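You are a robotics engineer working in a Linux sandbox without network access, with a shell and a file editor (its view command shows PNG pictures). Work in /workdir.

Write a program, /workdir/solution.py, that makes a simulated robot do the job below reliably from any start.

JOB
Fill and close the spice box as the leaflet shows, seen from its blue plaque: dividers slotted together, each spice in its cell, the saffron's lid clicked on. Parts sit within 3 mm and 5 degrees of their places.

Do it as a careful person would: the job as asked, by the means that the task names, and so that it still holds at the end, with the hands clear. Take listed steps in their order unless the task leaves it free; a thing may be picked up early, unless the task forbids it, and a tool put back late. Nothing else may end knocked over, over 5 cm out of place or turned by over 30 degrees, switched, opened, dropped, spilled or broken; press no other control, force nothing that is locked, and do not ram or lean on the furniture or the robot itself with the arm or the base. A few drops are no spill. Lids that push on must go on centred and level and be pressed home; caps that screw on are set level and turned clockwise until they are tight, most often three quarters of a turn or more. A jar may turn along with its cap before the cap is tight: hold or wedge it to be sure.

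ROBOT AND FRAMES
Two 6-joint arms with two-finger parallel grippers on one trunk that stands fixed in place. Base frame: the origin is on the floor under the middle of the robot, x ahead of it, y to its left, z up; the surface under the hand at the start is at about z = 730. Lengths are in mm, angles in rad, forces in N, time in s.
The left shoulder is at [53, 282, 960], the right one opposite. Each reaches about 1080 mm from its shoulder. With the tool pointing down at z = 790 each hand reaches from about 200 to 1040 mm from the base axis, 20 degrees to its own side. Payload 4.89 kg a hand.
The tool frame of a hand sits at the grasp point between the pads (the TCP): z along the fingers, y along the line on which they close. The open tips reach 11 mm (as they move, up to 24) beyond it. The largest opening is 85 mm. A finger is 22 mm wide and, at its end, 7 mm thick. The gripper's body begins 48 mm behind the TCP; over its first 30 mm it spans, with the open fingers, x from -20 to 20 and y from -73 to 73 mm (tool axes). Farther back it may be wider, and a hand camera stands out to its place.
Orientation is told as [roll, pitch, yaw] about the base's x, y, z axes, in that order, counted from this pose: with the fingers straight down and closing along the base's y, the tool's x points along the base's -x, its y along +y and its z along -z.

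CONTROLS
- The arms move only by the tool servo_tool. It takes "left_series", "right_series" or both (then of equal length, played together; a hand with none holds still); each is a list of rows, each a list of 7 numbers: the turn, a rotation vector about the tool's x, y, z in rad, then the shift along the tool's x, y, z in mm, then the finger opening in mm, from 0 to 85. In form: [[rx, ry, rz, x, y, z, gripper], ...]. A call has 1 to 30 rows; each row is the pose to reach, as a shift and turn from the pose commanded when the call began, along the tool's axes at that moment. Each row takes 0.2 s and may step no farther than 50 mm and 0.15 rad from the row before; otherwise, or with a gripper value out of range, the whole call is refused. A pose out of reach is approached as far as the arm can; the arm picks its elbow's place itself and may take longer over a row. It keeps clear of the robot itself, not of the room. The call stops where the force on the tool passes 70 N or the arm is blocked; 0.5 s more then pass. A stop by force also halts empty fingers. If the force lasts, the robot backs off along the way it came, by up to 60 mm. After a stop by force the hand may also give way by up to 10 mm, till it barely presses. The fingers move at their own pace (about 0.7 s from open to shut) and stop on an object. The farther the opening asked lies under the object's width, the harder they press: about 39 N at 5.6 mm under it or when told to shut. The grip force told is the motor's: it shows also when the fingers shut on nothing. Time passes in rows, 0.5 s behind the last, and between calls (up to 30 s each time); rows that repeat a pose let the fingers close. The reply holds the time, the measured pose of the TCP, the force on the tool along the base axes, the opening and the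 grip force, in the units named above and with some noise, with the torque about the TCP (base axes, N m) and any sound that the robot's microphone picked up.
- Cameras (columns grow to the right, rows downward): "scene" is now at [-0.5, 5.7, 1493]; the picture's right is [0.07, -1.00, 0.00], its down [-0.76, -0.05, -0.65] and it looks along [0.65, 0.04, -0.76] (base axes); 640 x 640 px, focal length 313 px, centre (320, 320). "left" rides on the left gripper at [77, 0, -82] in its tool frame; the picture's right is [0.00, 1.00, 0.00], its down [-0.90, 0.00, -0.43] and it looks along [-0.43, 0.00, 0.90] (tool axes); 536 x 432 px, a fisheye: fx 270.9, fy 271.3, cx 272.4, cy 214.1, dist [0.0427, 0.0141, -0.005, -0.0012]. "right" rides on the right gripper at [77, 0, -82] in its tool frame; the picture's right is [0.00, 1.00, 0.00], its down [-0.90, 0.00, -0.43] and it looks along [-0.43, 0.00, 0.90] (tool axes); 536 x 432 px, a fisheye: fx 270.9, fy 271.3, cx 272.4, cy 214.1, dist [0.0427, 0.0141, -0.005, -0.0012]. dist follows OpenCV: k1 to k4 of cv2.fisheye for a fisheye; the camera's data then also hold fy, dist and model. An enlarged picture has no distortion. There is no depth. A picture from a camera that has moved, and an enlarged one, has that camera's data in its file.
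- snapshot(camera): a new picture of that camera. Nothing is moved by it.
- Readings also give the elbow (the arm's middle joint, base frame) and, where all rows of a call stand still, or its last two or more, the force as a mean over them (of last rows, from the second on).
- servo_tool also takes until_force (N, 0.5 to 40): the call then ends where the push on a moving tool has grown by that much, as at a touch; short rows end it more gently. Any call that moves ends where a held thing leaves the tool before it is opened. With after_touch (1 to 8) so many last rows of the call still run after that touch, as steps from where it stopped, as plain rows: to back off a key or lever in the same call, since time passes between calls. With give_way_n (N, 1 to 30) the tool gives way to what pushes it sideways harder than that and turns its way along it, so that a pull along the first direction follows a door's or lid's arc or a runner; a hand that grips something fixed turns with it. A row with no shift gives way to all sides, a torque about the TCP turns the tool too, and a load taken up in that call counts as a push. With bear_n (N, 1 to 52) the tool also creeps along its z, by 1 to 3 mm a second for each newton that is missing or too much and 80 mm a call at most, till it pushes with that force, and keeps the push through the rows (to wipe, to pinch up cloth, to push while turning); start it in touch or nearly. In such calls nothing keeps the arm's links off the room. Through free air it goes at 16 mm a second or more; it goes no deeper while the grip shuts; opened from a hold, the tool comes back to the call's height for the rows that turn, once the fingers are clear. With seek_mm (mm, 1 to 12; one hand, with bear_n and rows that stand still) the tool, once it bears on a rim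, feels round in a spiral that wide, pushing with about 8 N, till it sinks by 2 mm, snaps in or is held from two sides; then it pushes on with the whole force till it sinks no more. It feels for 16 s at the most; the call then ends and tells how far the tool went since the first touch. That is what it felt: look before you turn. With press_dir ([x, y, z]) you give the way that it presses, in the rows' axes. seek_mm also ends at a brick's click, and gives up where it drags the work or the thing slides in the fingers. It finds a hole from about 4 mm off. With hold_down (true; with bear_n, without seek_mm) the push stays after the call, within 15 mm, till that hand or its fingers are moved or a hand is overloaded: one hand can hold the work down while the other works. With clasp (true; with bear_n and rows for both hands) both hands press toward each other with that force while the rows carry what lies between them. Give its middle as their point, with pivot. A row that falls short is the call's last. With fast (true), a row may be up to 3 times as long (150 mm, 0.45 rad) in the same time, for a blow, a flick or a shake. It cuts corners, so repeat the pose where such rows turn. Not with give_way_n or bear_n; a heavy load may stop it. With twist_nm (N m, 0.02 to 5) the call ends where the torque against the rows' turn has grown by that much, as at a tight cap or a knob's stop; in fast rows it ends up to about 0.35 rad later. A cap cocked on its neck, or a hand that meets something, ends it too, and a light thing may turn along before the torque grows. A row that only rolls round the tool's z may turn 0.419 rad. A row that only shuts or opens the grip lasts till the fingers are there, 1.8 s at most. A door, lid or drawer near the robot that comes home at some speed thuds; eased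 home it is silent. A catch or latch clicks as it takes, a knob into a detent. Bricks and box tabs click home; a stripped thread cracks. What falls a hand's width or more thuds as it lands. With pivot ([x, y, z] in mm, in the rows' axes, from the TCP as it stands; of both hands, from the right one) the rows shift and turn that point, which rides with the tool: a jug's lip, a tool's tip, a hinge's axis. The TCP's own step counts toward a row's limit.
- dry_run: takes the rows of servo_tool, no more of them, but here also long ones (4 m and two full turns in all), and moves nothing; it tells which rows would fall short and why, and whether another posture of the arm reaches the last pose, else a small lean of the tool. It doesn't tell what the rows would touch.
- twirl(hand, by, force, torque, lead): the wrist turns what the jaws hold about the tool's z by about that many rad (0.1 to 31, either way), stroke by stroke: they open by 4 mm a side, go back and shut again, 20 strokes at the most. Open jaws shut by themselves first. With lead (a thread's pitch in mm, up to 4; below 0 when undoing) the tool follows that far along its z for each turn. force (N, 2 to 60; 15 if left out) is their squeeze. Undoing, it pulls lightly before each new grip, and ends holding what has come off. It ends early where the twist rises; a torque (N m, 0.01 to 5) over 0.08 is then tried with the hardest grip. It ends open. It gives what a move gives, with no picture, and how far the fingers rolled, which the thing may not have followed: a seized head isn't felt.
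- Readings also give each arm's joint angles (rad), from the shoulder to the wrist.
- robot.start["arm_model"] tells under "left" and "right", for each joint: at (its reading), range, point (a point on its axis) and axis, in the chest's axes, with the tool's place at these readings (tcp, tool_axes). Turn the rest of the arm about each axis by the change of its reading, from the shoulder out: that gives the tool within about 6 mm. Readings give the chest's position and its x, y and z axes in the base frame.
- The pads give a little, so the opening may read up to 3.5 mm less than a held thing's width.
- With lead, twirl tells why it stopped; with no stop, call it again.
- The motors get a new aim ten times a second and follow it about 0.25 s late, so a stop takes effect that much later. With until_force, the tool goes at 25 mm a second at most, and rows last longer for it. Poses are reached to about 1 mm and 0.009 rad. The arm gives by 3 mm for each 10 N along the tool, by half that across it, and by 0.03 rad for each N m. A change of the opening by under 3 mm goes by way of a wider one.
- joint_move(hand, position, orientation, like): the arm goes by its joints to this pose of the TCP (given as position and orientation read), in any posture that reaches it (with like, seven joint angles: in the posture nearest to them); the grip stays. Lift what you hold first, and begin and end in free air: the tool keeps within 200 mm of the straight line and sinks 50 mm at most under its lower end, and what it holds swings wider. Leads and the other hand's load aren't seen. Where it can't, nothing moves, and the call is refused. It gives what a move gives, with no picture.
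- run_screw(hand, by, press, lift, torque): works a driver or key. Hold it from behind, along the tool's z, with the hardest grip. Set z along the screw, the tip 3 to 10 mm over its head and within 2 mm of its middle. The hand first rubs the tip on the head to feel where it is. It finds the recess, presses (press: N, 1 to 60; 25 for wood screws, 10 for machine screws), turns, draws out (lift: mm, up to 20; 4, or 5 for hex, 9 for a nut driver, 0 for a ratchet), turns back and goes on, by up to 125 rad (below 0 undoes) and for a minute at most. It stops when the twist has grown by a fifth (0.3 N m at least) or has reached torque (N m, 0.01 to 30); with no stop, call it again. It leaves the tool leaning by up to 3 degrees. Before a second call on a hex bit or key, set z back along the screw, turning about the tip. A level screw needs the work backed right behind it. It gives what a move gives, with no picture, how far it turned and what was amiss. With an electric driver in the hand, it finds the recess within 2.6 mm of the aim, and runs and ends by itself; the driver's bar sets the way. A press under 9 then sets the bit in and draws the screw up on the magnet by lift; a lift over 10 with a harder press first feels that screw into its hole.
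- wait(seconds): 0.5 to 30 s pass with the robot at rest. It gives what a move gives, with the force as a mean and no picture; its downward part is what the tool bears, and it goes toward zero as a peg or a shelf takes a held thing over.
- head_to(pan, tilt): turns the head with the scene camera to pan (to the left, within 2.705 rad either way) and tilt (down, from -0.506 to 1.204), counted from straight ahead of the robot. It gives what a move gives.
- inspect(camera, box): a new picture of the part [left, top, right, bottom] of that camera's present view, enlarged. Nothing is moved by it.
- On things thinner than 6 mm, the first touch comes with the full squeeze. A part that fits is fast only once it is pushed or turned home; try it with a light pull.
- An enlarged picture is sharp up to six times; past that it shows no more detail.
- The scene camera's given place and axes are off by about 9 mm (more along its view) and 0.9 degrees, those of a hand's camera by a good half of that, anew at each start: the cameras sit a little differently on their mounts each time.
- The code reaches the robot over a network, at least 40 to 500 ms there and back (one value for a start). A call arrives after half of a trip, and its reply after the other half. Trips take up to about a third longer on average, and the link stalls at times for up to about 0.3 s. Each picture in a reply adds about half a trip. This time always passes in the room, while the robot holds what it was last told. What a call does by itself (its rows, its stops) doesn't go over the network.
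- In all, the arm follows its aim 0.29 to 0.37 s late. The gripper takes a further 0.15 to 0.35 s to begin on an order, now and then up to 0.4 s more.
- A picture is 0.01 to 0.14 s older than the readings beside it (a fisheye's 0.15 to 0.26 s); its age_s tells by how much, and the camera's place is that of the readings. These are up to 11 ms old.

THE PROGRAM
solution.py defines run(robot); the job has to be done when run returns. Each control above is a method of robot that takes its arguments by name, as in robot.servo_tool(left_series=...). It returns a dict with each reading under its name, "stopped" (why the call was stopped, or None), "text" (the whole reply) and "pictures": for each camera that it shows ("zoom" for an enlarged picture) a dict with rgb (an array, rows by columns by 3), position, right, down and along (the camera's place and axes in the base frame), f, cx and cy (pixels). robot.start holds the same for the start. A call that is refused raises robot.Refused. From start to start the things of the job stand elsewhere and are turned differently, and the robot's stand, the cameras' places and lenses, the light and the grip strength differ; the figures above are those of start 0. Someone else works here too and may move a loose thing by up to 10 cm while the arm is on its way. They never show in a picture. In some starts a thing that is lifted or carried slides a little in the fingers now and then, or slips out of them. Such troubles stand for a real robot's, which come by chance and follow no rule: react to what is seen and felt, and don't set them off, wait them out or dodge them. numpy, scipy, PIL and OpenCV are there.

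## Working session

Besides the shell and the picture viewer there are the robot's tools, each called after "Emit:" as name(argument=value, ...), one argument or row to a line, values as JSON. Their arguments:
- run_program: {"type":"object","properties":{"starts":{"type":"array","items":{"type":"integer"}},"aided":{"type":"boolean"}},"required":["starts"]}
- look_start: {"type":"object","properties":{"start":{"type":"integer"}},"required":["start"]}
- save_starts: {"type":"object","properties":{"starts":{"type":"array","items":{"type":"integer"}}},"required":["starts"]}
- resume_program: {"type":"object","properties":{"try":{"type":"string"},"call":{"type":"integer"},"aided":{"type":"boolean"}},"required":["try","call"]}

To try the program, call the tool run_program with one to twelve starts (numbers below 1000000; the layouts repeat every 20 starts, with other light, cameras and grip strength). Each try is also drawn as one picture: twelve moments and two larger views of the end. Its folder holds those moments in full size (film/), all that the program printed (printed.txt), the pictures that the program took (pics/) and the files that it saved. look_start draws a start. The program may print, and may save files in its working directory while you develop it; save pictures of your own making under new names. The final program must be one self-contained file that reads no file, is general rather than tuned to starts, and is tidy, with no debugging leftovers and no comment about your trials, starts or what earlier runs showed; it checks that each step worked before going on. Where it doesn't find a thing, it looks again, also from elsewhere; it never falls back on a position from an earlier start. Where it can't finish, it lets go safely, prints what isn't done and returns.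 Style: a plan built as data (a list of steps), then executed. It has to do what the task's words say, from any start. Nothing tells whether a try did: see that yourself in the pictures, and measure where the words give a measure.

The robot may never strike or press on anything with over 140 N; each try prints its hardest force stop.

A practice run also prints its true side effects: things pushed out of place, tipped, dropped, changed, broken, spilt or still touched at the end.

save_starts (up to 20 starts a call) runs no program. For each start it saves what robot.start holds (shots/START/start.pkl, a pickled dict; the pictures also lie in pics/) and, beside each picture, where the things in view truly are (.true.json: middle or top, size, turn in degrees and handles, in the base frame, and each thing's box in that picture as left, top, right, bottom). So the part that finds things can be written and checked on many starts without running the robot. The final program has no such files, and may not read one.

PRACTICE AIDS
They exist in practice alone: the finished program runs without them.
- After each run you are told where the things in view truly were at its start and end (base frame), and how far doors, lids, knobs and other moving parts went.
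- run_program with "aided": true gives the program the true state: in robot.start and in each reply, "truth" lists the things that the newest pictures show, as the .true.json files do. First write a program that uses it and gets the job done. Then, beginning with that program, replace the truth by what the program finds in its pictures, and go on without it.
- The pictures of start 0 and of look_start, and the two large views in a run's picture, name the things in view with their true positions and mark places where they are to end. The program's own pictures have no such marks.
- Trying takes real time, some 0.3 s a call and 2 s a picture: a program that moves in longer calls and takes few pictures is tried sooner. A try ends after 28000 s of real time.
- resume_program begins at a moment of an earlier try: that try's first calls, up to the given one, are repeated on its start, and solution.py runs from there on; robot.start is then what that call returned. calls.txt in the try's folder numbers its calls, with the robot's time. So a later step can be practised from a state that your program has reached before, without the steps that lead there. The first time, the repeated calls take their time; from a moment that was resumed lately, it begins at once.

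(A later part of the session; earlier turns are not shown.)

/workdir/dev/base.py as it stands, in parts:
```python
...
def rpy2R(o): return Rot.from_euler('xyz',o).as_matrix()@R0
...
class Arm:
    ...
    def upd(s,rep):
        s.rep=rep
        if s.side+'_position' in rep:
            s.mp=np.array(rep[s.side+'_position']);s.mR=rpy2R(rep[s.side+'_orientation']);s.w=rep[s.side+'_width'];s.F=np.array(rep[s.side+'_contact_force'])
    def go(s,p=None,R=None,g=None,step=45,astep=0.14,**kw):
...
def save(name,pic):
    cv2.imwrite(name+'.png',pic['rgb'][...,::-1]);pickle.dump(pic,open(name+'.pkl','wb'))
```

```bash
cd /workdir; ls -R runs/002_start0 | head -80; head -c 3000 runs/002_start0/printed.txt; cat runs/002_start0/calls.txt
```

```text
runs/002_start0:
box.pkl
box.png
box_z.pkl
box_z.png
calls.txt
film
film.png
leaf_r.pkl
leaf_r.png
leaf_r2.pkl
leaf_r2.png
leaf_scene.pkl
leaf_scene.png
leaf_z0.pkl
leaf_z0.png
leaf_z1.pkl
leaf_z1.png
leaf_z2.pkl
leaf_z2.png
leaf_z3.pkl
leaf_z3.png
leaf_z4.pkl
leaf_z4.png
lid.pkl
lid.png
lid_z.pkl
lid_z.png
pics
printed.txt
rack.pkl
rack.png
rack_z.pkl
rack_z.png
solution.py

runs/002_start0/film:
00_0s.png
01_0s.png
02_6s.png
03_6s.png
04_6s.png
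05_11s.png
06_11s.png
07_17s.png
08_17s.png
09_17s.png
10_21s.png
11_21s.png

runs/002_start0/pics:
000_left.json
000_left.png
000_right.json
000_right.png
000_scene.json
000_scene.png
001_zoom.json
001_zoom.png
003_right.json
003_right.png
006_right.json
006_right.png
007_zoom.json
007_zoom.png
008_zoom.json
008_zoom.png
009_zoom.json
009_zoom.png
010_zoom.json
010_zoom.png
011_zoom.json
011_zoom.png
015_left.json
015_left.png
016_zoom.json
016_zoom.png
019_left.json
019_left.png
020_zoom.json
[{'name': 'spice box', 'centre': [619.0, 70.0, 748.0], 'size': [199.0, 200.0, 37.0], 'yaw': -90.0, 'tilt': 0, 'foot_top_z': [730.0, 767.0]}, {'name': 'dark divider', 'centre': [423.0, 343.0, 750.0], 'size': [179.0, 5.0, 30.0], 'yaw': -129.0, 'tilt': 0, 'foot_top_z': [735.0, 765.0]}, {'name': 'dark divider', 'centre': [447.0, 324.0, 750.0], 'size': [179.0, 5.0, 30.0], 'yaw': -129.0, 'tilt': 0, 'foot_top_z': [735.0, 765.0]}, {'name': 'pale divider', 'centre': [470.0, 305.0, 750.0], 'size': [179.0, 5.0, 30.0], 'yaw': -129.0, 'tilt': 0, 'foot_top_z': [735.0, 765.0]}, {'name': 'pale divider', 'centre': [494.0, 287.0, 750.0], 'size': [179.0, 5.0, 30.0], 'yaw': -129.0, 'tilt': 0, 'foot_top_z': [735.0, 765.0]}, {'name': 'turmeric cup', 'centre': [597.0, -240.0, 753.0], 'size': [49.0, 49.0, 46.0], 'yaw': 123.0, 'tilt': 0, 'foot_top_z': [730.0, 776.0]}, {'name': 'chilli cup', 'centre': [593.0, -316.0, 753.0], 'size': [49.0, 49.0, 46.0], 'yaw': 83.0, 'tilt': 0, 'foot_top_z': [730.0, 776.0]}, {'name': 'cumin cup', 'centre': [446.0, -164.0, 753.0], 'size': [49.0, 49.0, 46.0], 'yaw': 38.0, 'tilt': 0, 'foot_top_z': [730.0, 776.0]}, {'name': 'cardamom cup', 'centre': [544.0, -104.0, 753.0], 'size': [49.0, 49.0, 46.0], 'yaw': -25.0, 'tilt': 0, 'foot_top_z': [730.0, 776.0]}, {'name': 'saffron cup',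 'centre': [498.0, -242.0, 753.0], 'size': [49.0, 49.0, 46.0], 'yaw': -6.0, 'tilt': 0, 'foot_top_z': [730.0, 776.0]}, {'name': 'salt cup', 'centre': [725.0, -104.0, 753.0], 'size': [49.0, 49.0, 46.0], 'yaw': 179.0, 'tilt': 0, 'foot_top_z': [730.0, 776.0]}, {'name': 'nigella cup', 'centre': [445.0, 116.0, 753.0], 'size': [49.0, 49.0, 46.0], 'yaw': 5.0, 'tilt': 0, 'foot_top_z': [730.0, 776.0]}, {'name': 'rose petal cup', 'centre': [766.0, 175.0, 753.0], 'size': [49.0, 49.0, 46.0], 'yaw': -20.0, 'tilt': 0, 'foot_top_z': [730.0, 776.0]}, {'name': 'sumac cup', 'centre': [672.0, -174.0, 753.0], 'size': [49.0, 49.0, 46.0], 'yaw': -5.0, 'tilt': 0, 'foot_top_z': [730.0, 776.0]}, {'name': 'spice box lid', 'centre': [810.0, 358.0, 761.0], 'size': [199.0, 199.0, 62.0], 'yaw': -87.0, 'tilt': 0, 'foot_top_z': [730.0, 792.0], 'handles': [[810.0, 358.0, 786.0]]}, {'name': 'saffron cup lid', 'centre': [718.0, -289.0, 736.0], 'size': [54.0, 54.0, 12.0], 'yaw': 111.0, 'tilt': 0, 'foot_top_z': [730.0, 742.0]}]
4.57 times; it has an f, cx and cy of its own
{'position': array([-5.000e-01,  5.700e+00,  1.493e+03]), 'right': array([ 0.0663, -0.9978,  0.    ]), 'down': array([-0.7594, -0.0504, -0.6487]), 'along': array([ 0.6473,  0.043 , -0.761 ]), 'f': 1430.1, 'cx': 205.7, 'cy': 697.1, 'age_s': 0.041} (640, 640, 3)
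clock: 3.0
left_position: [637.6, 256.0, 982.5]
left_orientation: [0.0, 0.0, 0.0]
left_contact_force: [-0.1, 0.3, 0.2]
left_wrist_torque: [0.01, -0.02, 0.02]
left_width: 85.3
left_gripper_force: 0.0
left_joint angles: [0.052, 0.288, 0.0, 1.656, 1.944, 1.571, 0.052]
left_elbow: [179.7, 408.7, 1366.5]
right_position: [640.3, -61.2, 1001.3]
right_orientation: [-0.002, -0.7, 0.002]
right1 0.2 s inspect
2 3.0 s servo_tool
3 3.3 s snapshot
4 5.3 s servo_tool
5 5.7 s snapshot
6 6.3 s inspect
7 6.8 s inspect
8 7.3 s inspect
9 7.8 s inspect
10 8.3 s inspect
11 11.1 s servo_tool
12 13.1 s servo_tool
13 13.5 s snapshot
14 14.0 s inspect
15 16.7 s servo_tool
16 17.1 s snapshot
17 17.6 s inspect
18 20.3 s servo_tool
19 20.6 s snapshot
20 21.1 s inspect
```

View /workdir/runs/002_start0/leaf_scene.png

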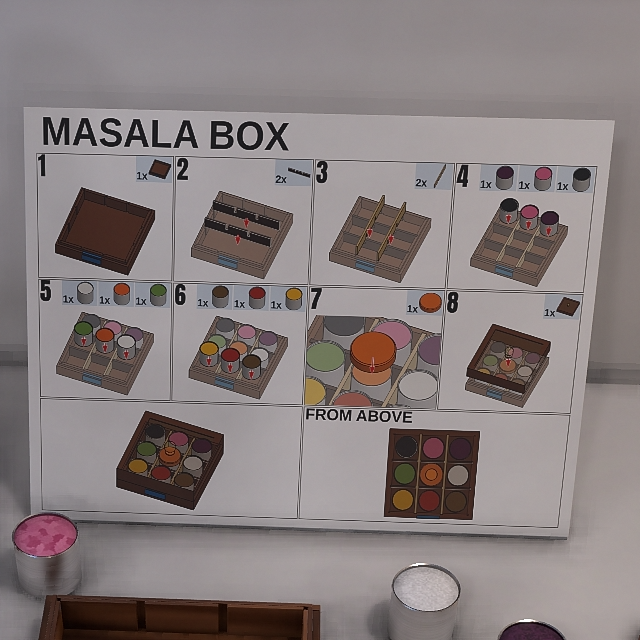

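View /workdir/runs/002_start0/leaf_r2.png

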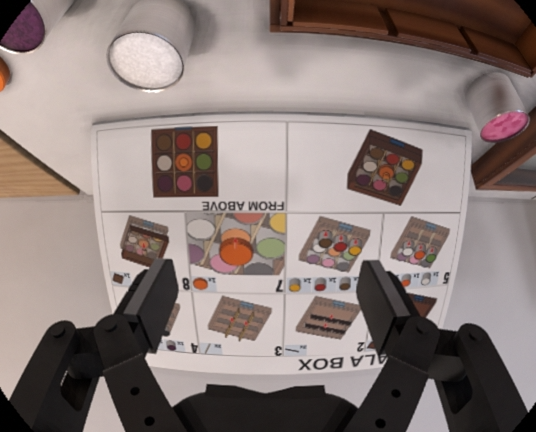

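```bash
cd /workdir; cat > dev/mont.py <<'EOF'
import sys
from PIL import Image
def mont(files,out,cols=2,scale=1.0):
    ims=[Image.open(f).convert('RGB') for f in files]
    ims=[i.resize((int(i.width*scale),int(i.height*scale)),Image.LANCZOS) for i in ims]
    w=max(i.width for i in ims);h=max(i.height for i in ims)
    W=Image.new('RGB',(w*cols,h*((len(ims)+cols-1)//cols)))
    for k,i in enumerate(ims):W.paste(i,((k%cols)*w,(k//cols)*h))
    W.save(out)
if __name__=='__main__':
    mont(sys.argv[4:],sys.argv[1],int(sys.argv[2]),float(sys.argv[3]))
EOF
cd runs/002_start0; python3 ../../dev/mont.py ../../tmp/a.png 3 1 box.png rack.png lid.png box_z.png rack_z.png lid_z.png
```

```text
(no output)
```

View /workdir/tmp/a.png

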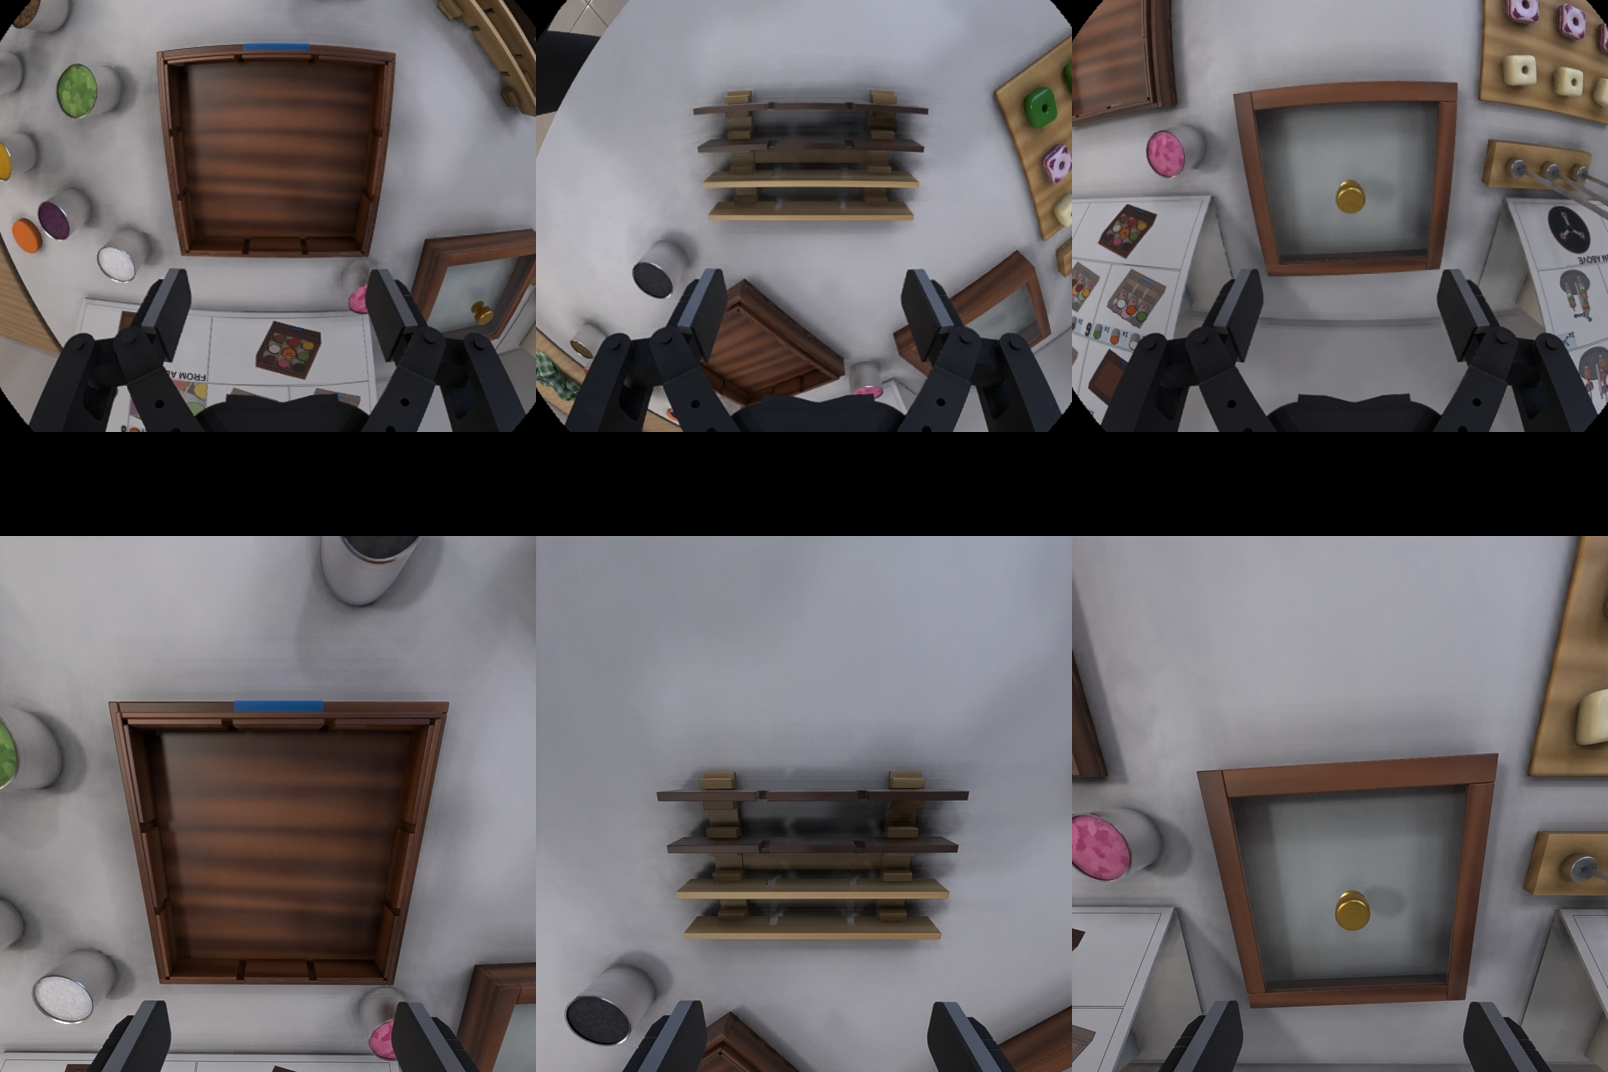

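```bash
cd /workdir; cat > dev/leaf.py <<'EOF'
import pickle,json,numpy as np,cv2
W=np.zeros((4*260,5*320,3),np.uint8)
for s in range(20):
    d=pickle.load(open(f'shots/{s}/start.pkl','rb'))
    im=d['pictures']['scene']['rgb']
    t=json.load(open(f'shots/{s}/pics/000_scene.true.json'))['things']
    l=[x for x in t if x['name']=='spice box lid'][0]['box']
    x0=l[2]+0;y0=l[1]-85
    c=im[y0:y0+130,x0:x0+160]
    W[(s//5)*260:(s//5+1)*260,(s%5)*320:(s%5+1)*320]=cv2.resize(c,(320,260),interpolation=cv2.INTER_CUBIC)
cv2.imwrite('tmp/a.png',W[...,::-1])
EOF
python3 dev/leaf.py
```

```text
(no output)
```

View /workdir/tmp/a.png

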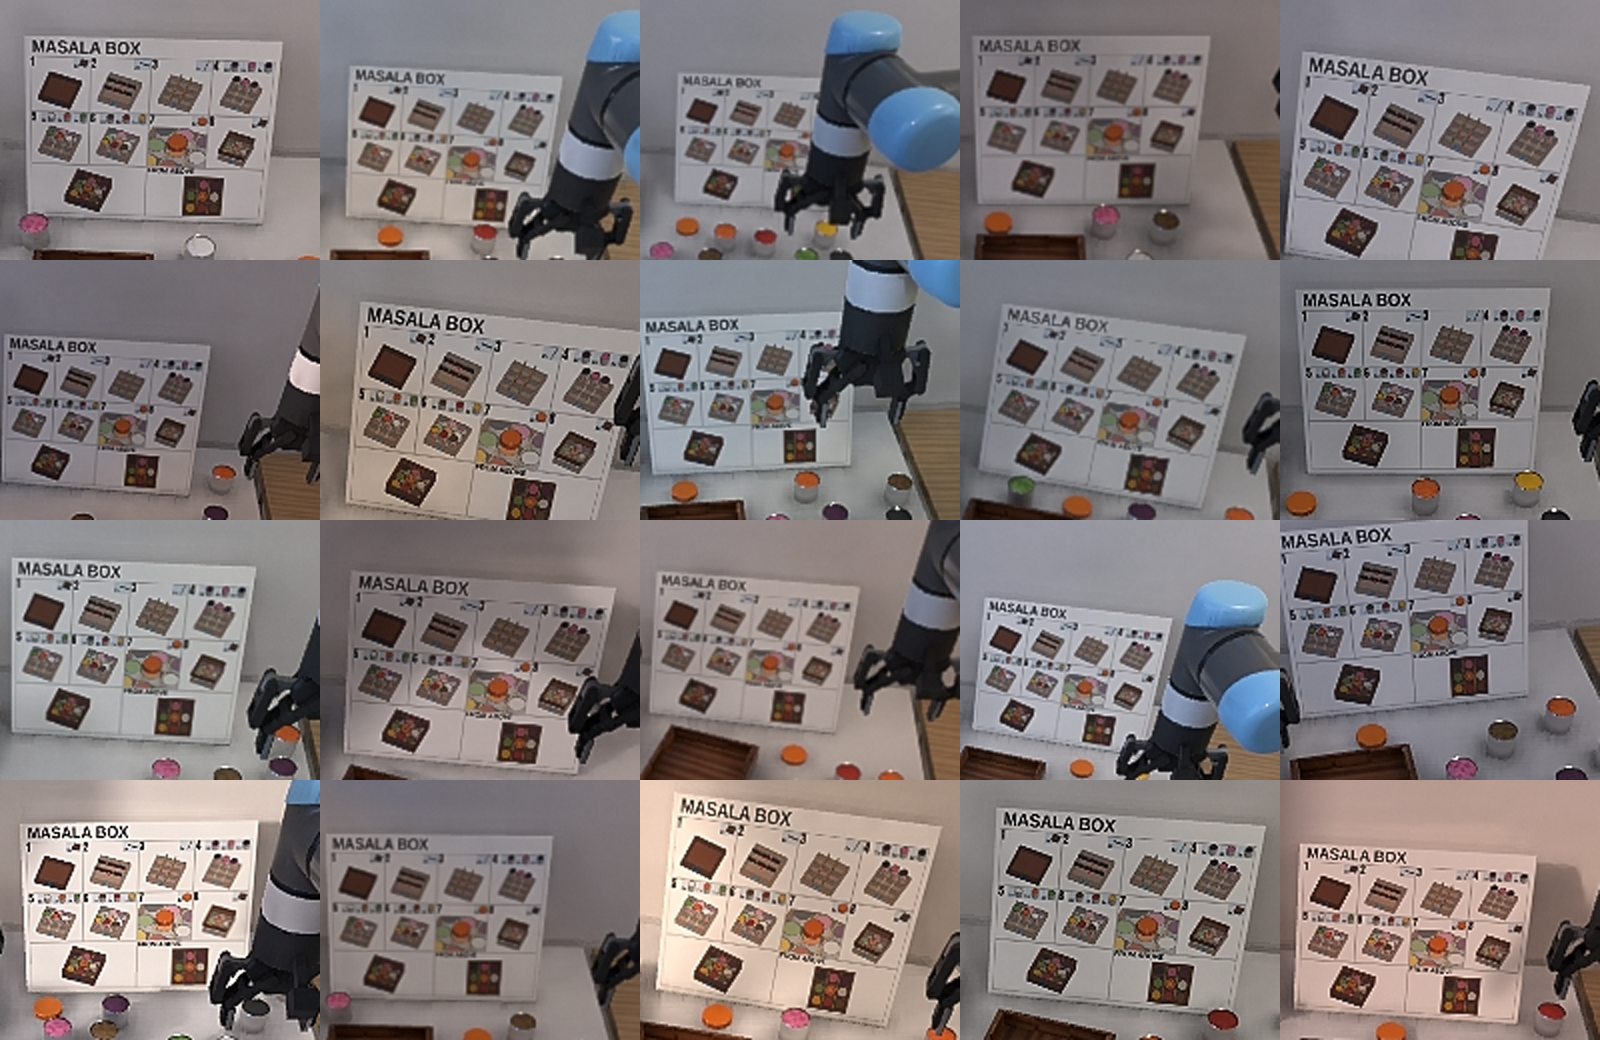

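View /workdir/runs/002_start0/film.png

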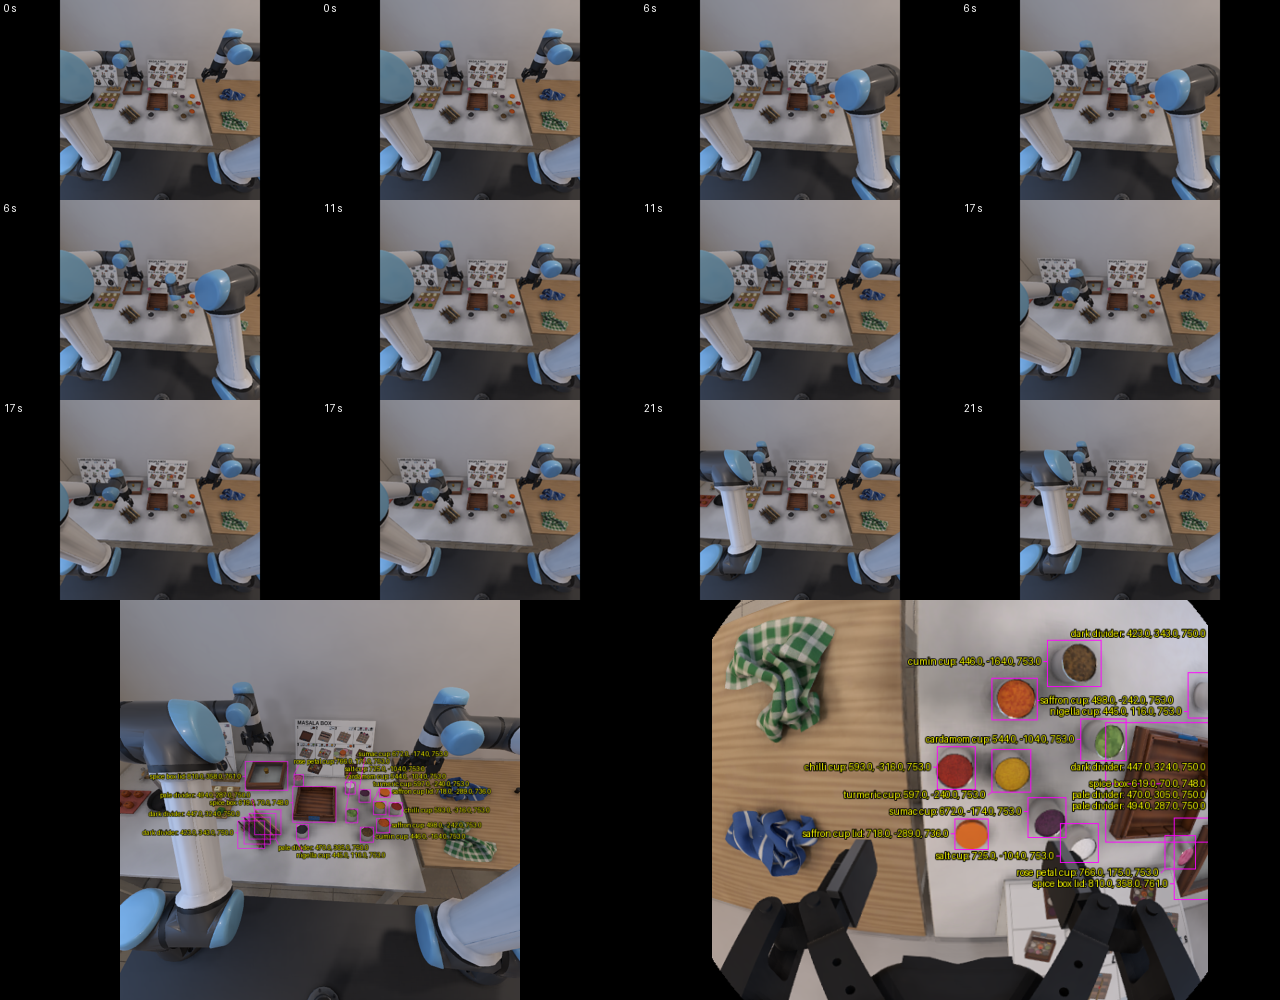

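```bash
cd /workdir; cat >> dev/base.py <<'EOF'
CAM_P=np.array([77.,0,-82]);CAM_R=np.array([[0,1,0],[-0.9022,0,-0.4314],[-0.4314,0,0.9022]]).T
def lookat(target,dist,yaw,elev,up=0.0):
    """tool pose so that the target is seen from azimuth yaw (direction of gaze), elevation elev; target 'up' rad above the optical axis"""
    pitch=-(np.pi/2-elev-0.446+up)
    R=rpy2R([0,pitch,yaw])
    d=np.array([np.cos(yaw)*np.cos(elev),np.sin(yaw)*np.cos(elev),-np.sin(elev)])
    c=np.array(target)-dist*d
    return c-R@CAM_P,R
def proj(pic,P):
    P=np.atleast_2d(P)-pic['position'];X=np.stack([P@pic['right'],P@pic['down'],P@pic['along']],1)
    if pic.get('model')=='fisheye':
        r=np.hypot(X[:,0],X[:,1]);th=np.arctan2(r,X[:,2]);k=pic['dist'];t2=th*th
        s=th*(1+t2*(k[0]+t2*(k[1]+t2*(k[2]+t2*k[3]))))/np.maximum(r,1e-9)
        return np.stack([pic['f']*s*X[:,0]+pic['cx'],pic['fy']*s*X[:,1]+pic['cy']],1)
    return pic['f']*X[:,:2]/X[:,2:]+[pic['cx'],pic['cy']]
def zoom(robot,side,pic,P,half,name):
    u,v=proj(pic,P)[0]
    b=[int(max(0,u-half)),int(max(0,v-half)),int(min(535,u+half)),int(min(431,v+half))]
    r=robot.inspect(camera=side,box=b);save(name,r['pictures']['zoom'])
def snap(robot,side,name):
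    r=robot.snapshot(camera=side);p=r['pictures'][side];p['tool']=(r[side+'_position'],r[side+'_orientation']);save(name,p);return p
EOF
cat dev/base.py > solution.py; cat >> solution.py <<'EOF'
def run(robot):
    L=Arm(robot,'left');Rr=Arm(robot,'right')
    # box from the front, low
    p,R=lookat([530,20,755],190,0,0.45,0.25);print(p)
    Rr.go([450,-100,950],R);Rr.go(p+[0,0,0],R)
    pic=snap(robot,'right','b1');zoom(robot,'right',pic,[520,-25,755],45,'b1a');zoom(robot,'right',pic,[520,40,755],45,'b1b');zoom(robot,'right',pic,[707,40,755],45,'b1c')
    Rr.go([500,-100,950],rpy2R([0,0,0]))
    Rr.go([600,-20,815]);pic=snap(robot,'right','b2');zoom(robot,'right',pic,[528,-22,765],45,'b2a');zoom(robot,'right',pic,[528,40,765],45,'b2b');zoom(robot,'right',pic,[590,-22,765],45,'b2c')
    Rr.go([600,40,815]);pic=snap(robot,'right','b3');zoom(robot,'right',pic,[528,40,765],45,'b3a')
    Rr.go([600,-100,950]);
    # cup + lid
    Rr.go([790,-289,950]);Rr.go([790,-289,790]);pic=snap(robot,'right','c1');zoom(robot,'right',pic,[718,-289,740],70,'c1a')
    Rr.go([790,-289,950])
    p,R=lookat([446,-164,755],170,0,0.35,0.3);print(p)
    Rr.go([400,-164,950],R);Rr.go(p,R);pic=snap(robot,'right','c2');zoom(robot,'right',pic,[446,-164,755],60,'c2a')
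    Rr.go([400,-164,950],R);Rr.go([560,-310,1050],rpy2R([0,0,0]))
    # rack
    p,R=lookat([423,343,750],190,-0.68,0.4,0.3);print(p)
    L.go(p+[0,0,120],R);L.go(p,R);pic=snap(robot,'left','r1');zoom(robot,'left',pic,[423,343,750],70,'r1a');zoom(robot,'left',pic,[423-38,343-47,750],60,'r1b')
    L.go(p+[0,0,120],R)
    p,R=lookat([458-50,315-62,750],170,0.89,0.45,0.3);print(p)
    L.go(p+[0,0,120],R);L.go(p,R);pic=snap(robot,'left','r2');zoom(robot,'left',pic,[458-50,315-62,750],90,'r2a')
    L.go(p+[0,0,150],R)
    p,R=lookat([810,358,775],220,0,0.45,0.3);print(p)
    L.go(p+[0,0,120],R);L.go(p,R);pic=snap(robot,'left','l1');zoom(robot,'left',pic,[810,358,780],45,'l1a');zoom(robot,'left',pic,[715,255,750],50,'l1b')
EOF
```

```text
(no output)
```

Emit:
run_program(
  starts=[0],
  aided=true,
)

```text
start 0: the program crashed; ended at 5 s after 3 calls; force stops 0; side effects: none; picture: runs/003_start0/film.png
truly, at the start (base frame, mm): spice box middle [619.0, 70.0, 748.0], turned -90.0 degrees; dark divider middle [423.0, 343.0, 750.0], turned -129.0 degrees; dark divider middle [447.0, 324.0, 750.0], turned -129.0 degrees; pale divider middle [470.0, 305.0, 750.0], turned -129.0 degrees; pale divider middle [494.0, 287.0, 750.0], turned -129.0 degrees; turmeric cup middle [597.0, -240.0, 753.0], turned 123.0 degrees; chilli cup middle [593.0, -316.0, 753.0], turned 83.0 degrees; cumin cup middle [446.0, -164.0, 753.0], turned 38.0 degrees; cardamom cup middle [544.0, -104.0, 753.0], turned -25.0 degrees; saffron cup middle [498.0, -242.0, 753.0], turned -6.0 degrees; salt cup middle [725.0, -104.0, 753.0], turned 179.0 degrees; nigella cup middle [445.0, 116.0, 753.0], turned 5.0 degrees; rose petal cup middle [766.0, 175.0, 753.0], turned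 -20.0 degrees; sumac cup middle [672.0, -174.0, 753.0], turned -5.0 degrees; spice box lid middle [810.0, 358.0, 761.0], turned -87.0 degrees; saffron cup lid middle [718.0, -289.0, 736.0], turned 111.0 degrees
truly, at the end (base frame, mm): spice box middle [619.0, 70.0, 748.0], turned -90.0 degrees; dark divider middle [423.0, 343.0, 750.0], turned -129.0 degrees; dark divider middle [447.0, 324.0, 750.0], turned -129.0 degrees; pale divider middle [470.0, 305.0, 750.0], turned -129.0 degrees; pale divider middle [494.0, 287.0, 750.0], turned -129.0 degrees; turmeric cup middle [597.0, -240.0, 753.0], turned 123.0 degrees; chilli cup middle [593.0, -316.0, 753.0], turned 83.0 degrees; cumin cup middle [446.0, -164.0, 753.0], turned 38.0 degrees; cardamom cup middle [544.0, -104.0, 753.0], turned -25.0 degrees; saffron cup middle [498.0, -242.0, 753.0], turned -6.0 degrees; salt cup middle [725.0, -104.0, 753.0], turned 179.0 degrees; nigella cup middle [445.0, 116.0, 753.0], turned 5.0 degrees; rose petal cup middle [766.0, 175.0, 753.0], turned -20.0 degrees; sumac cup middle [672.0, -174.0, 753.0], turned -5.0 degrees; spice box lid middle [810.0, 358.0, 761.0], turned -87.0 degrees; saffron cup lid middle [718.0, -289.0, 736.0], turned 111.0 degrees
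[470.74568771  20.         849.76403702]
Traceback (most recent call last):
  File "solution.py", line 54, in run
    pic=snap(robot,'right','b1');zoom(robot,'right',pic,[520,-25,755],45,'b1a');zoom(robot,'right',pic,[520,40,755],45,'b1b');zoom(robot,'right',pic,[707,40,755],45,'b1c')
  File "solution.py", line 48, in snap
    r=robot.snapshot(camera=side);p=r['pictures'][side];p['tool']=(r[side+'_position'],r[side+'_orientation']);save(name,p);return p
                                                                   ~^^^^^^^^^^^^^^^^^^
KeyError: 'right_position'
```

```bash
cd /workdir; sed -i "s/p\['tool'\]=(r\[side+'_position'\],r\[side+'_orientation'\]);//" solution.py dev/base.py
```

```text
(no output)
```

Emit:
run_program(
  starts=[0],
  aided=true,
)

```text
start 0: the program ran to its end; ended at 55 s after 43 calls; force stops 0; side effects: none; picture: runs/004_start0/film.png
truly, at the start (base frame, mm): spice box middle [619.0, 70.0, 748.0], turned -90.0 degrees; dark divider middle [423.0, 343.0, 750.0], turned -129.0 degrees; dark divider middle [447.0, 324.0, 750.0], turned -129.0 degrees; pale divider middle [470.0, 305.0, 750.0], turned -129.0 degrees; pale divider middle [494.0, 287.0, 750.0], turned -129.0 degrees; turmeric cup middle [597.0, -240.0, 753.0], turned 123.0 degrees; chilli cup middle [593.0, -316.0, 753.0], turned 83.0 degrees; cumin cup middle [446.0, -164.0, 753.0], turned 38.0 degrees; cardamom cup middle [544.0, -104.0, 753.0], turned -25.0 degrees; saffron cup middle [498.0, -242.0, 753.0], turned -6.0 degrees; salt cup middle [725.0, -104.0, 753.0], turned 179.0 degrees; nigella cup middle [445.0, 116.0, 753.0], turned 5.0 degrees; rose petal cup middle [766.0, 175.0, 753.0], turned -20.0 degrees; sumac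 cup middle [672.0, -174.0, 753.0], turned -5.0 degrees; spice box lid middle [810.0, 358.0, 761.0], turned -87.0 degrees; saffron cup lid middle [718.0, -289.0, 736.0], turned 111.0 degrees
truly, at the end (base frame, mm): spice box middle [619.0, 70.0, 748.0], turned -90.0 degrees; dark divider middle [423.0, 343.0, 750.0], turned -129.0 degrees; dark divider middle [447.0, 324.0, 750.0], turned -129.0 degrees; pale divider middle [470.0, 305.0, 750.0], turned -129.0 degrees; pale divider middle [494.0, 287.0, 750.0], turned -129.0 degrees; turmeric cup middle [597.0, -240.0, 753.0], turned 123.0 degrees; chilli cup middle [593.0, -316.0, 753.0], turned 83.0 degrees; cumin cup middle [446.0, -164.0, 753.0], turned 38.0 degrees; cardamom cup middle [544.0, -104.0, 753.0], turned -25.0 degrees; saffron cup middle [498.0, -242.0, 753.0], turned -6.0 degrees; salt cup middle [725.0, -104.0, 753.0], turned 179.0 degrees; nigella cup middle [445.0, 116.0, 753.0], turned 5.0 degrees; rose petal cup middle [766.0, 175.0, 753.0], turned -20.0 degrees; sumac cup middle [672.0, -174.0, 753.0], turned -5.0 degrees; spice box lid middle [810.0, 358.0, 761.0], turned -87.0 degrees; saffron cup lid middle [718.0, -289.0, 736.0], turned 111.0 degrees
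[470.74568771  20.         849.76403702]
[ 395.07026079 -164.          841.98887326]
[372.50467759 383.83361686 847.21395273]
[381.57041862 220.37005312 841.63878111]
[722.98673866 358.         888.38705781]
```

```bash
cd /workdir/runs/004_start0; python3 ../../dev/mont.py ../../tmp/a.png 3 1 b1a.png b1b.png b1c.png b2a.png b2b.png b3a.png;python3 ../../dev/mont.py ../../tmp/b.png 3 1 r1a.png r1b.png r2a.png c1a.png c2a.png l1a.png
```

```text
(no output)
```

View /workdir/tmp/a.png

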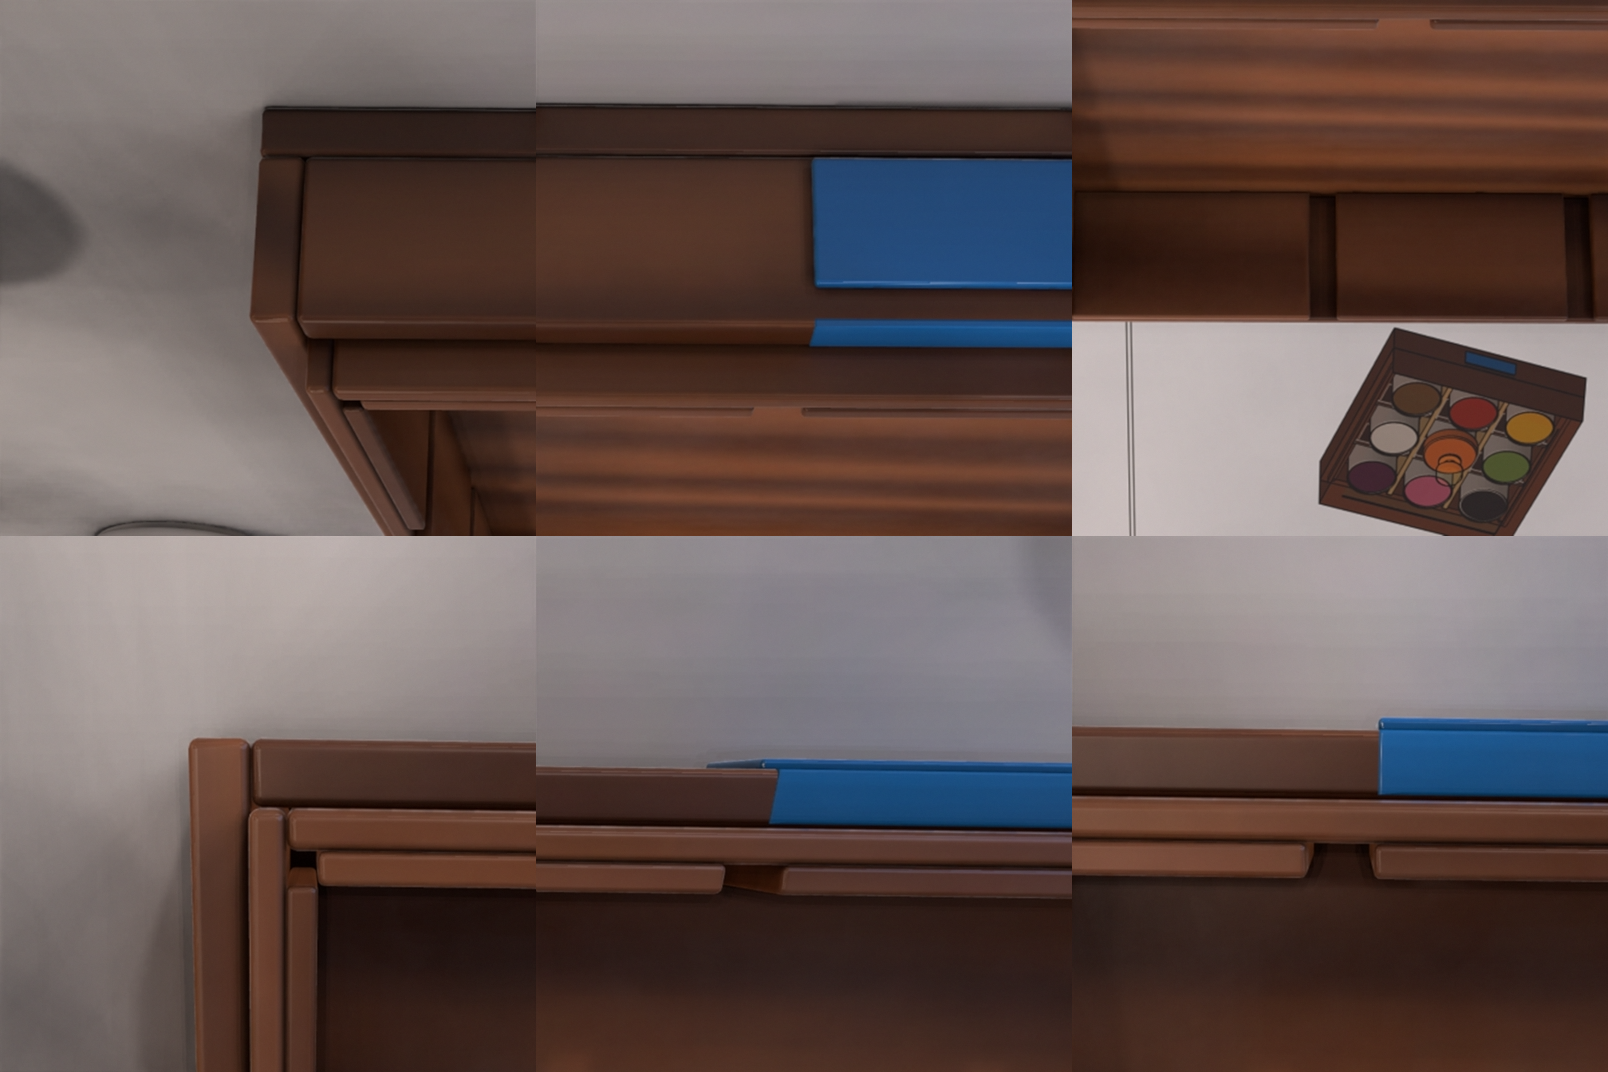

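View /workdir/tmp/b.png

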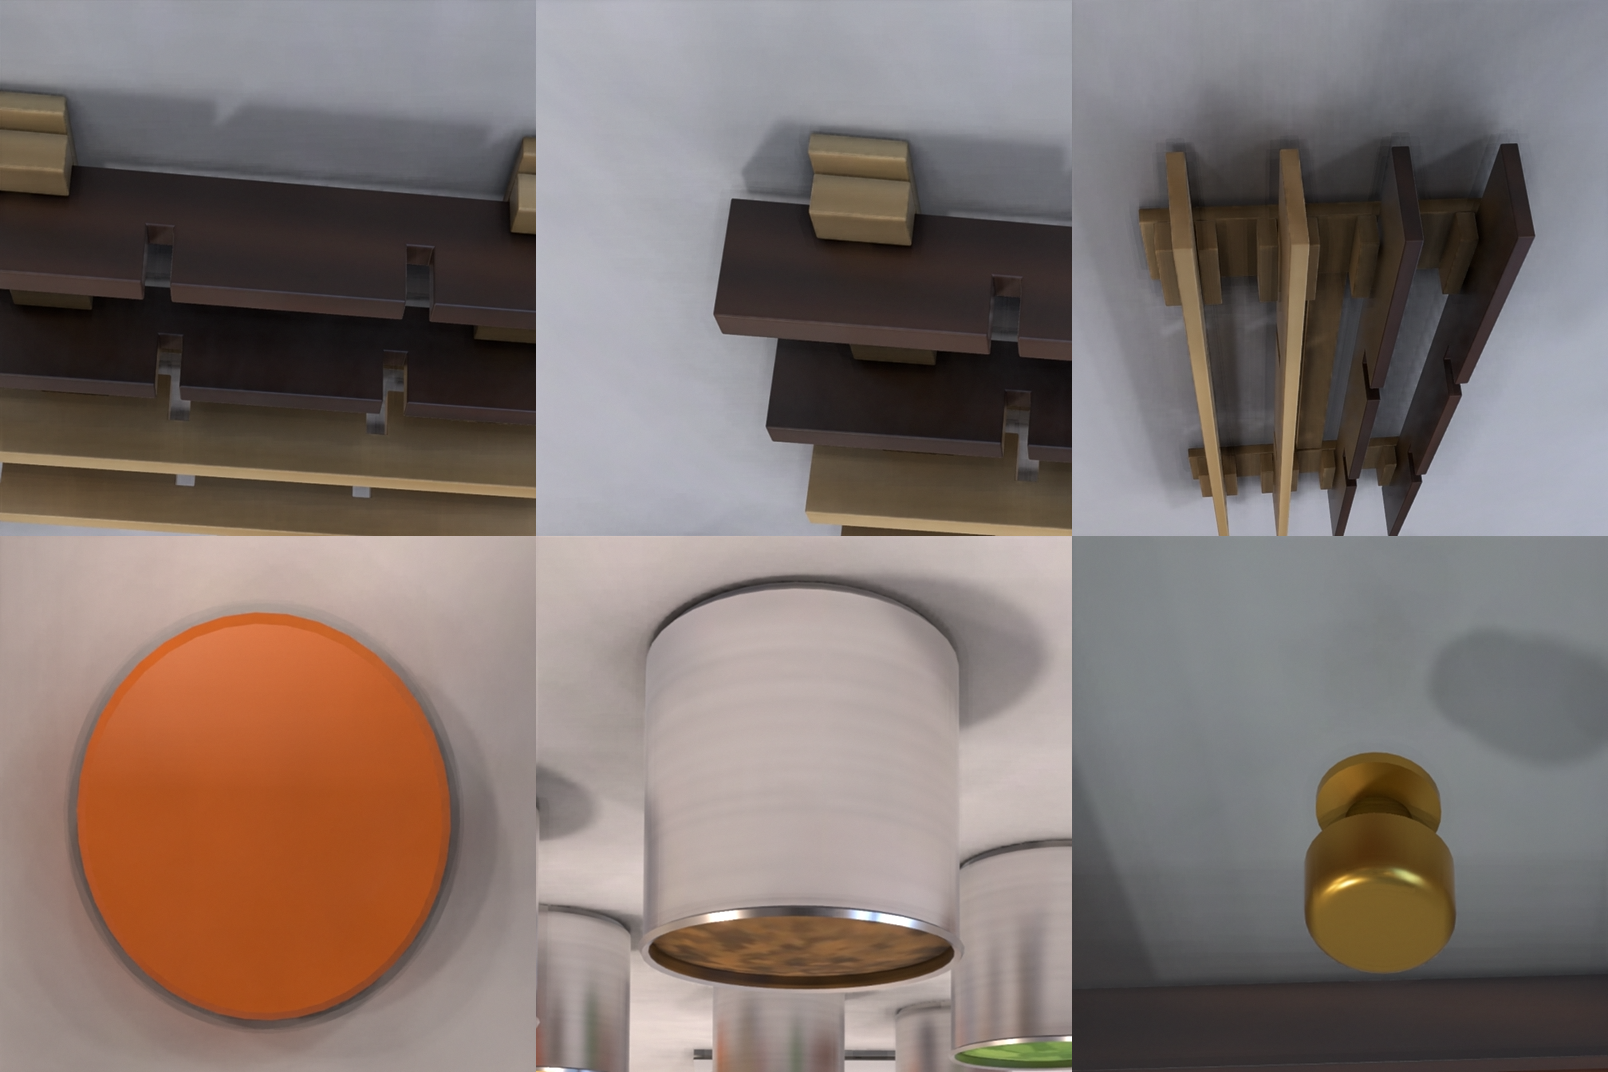

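```bash
cd /workdir; cat dev/base.py > solution.py; cat >> solution.py <<'EOF'
def err(A,p,R):
    return np.round(A.mp-p,2),np.round(Rot.from_matrix(A.mR@R.T).as_rotvec()*1000,1)
def run(robot):
    L=Arm(robot,'left');Rr=Arm(robot,'right')
    c=np.array([619,70,760.])
    for A in (L,Rr):
        k=0
        for yaw,h,pitch,off in [(0,230,0.3,(0,0)),(1.57,230,0.3,(0,0)),(0.8,300,0,(0,0)),(-0.8,190,0.2,(0,0)),(-1.57,230,0.3,(0,0)),(0,330,0.2,(-60,60)),(0,200,0.0,(-40,-40)),(-0.4,250,-0.3,(-170,60))]:
            R=rpy2R([0,pitch,yaw]);p=c+[off[0],off[1],h]-R@CAM_P
            r=A.go(p,R);print(A.side,k,p.round(),r['stopped'],r['clock'],err(A,p,R))
            if k<3:
                for j in range(2):
                    A.upd(robot.wait(seconds=0.5));print('   wait',err(A,p,R))
                for j in range(3):
                    A.go(A.p+p-A.mp,R@A.mR.T@A.R);print('   corr',err(A,p,R))
            A.upd(robot.wait(seconds=0.5));print('   wait',err(A,p,R))
            pic=snap(robot,A.side,f'{A.side}{k}')
            print('   cam',(A.mR.T@(pic['position']-A.mp)).round(2),(A.mR.T@pic['along']).round(4))
            if k<5:zoom(robot,A.side,pic,c,165,f'{A.side}{k}z')
            k+=1
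        A.go([560,330 if A is L else -330,1050],rpy2R([0,0,0]))
    # small steps
    A=Rr
    for d in [0.3,0.3,0.3,-0.3,-0.3,-0.3,-0.3,1,-1]:
        A.go(A.p+[d,0,0]);print(d,(A.mp-[560,-330,1050]).round(2))
    for d in [0.3,0.3,0.3,-0.3,-0.3,-0.3,-0.3,1,-1]:
        A.go(A.p+[0,d,0]);print(d,(A.mp-[560,-330,1050]).round(2))
EOF
```

```text
(no output)
```

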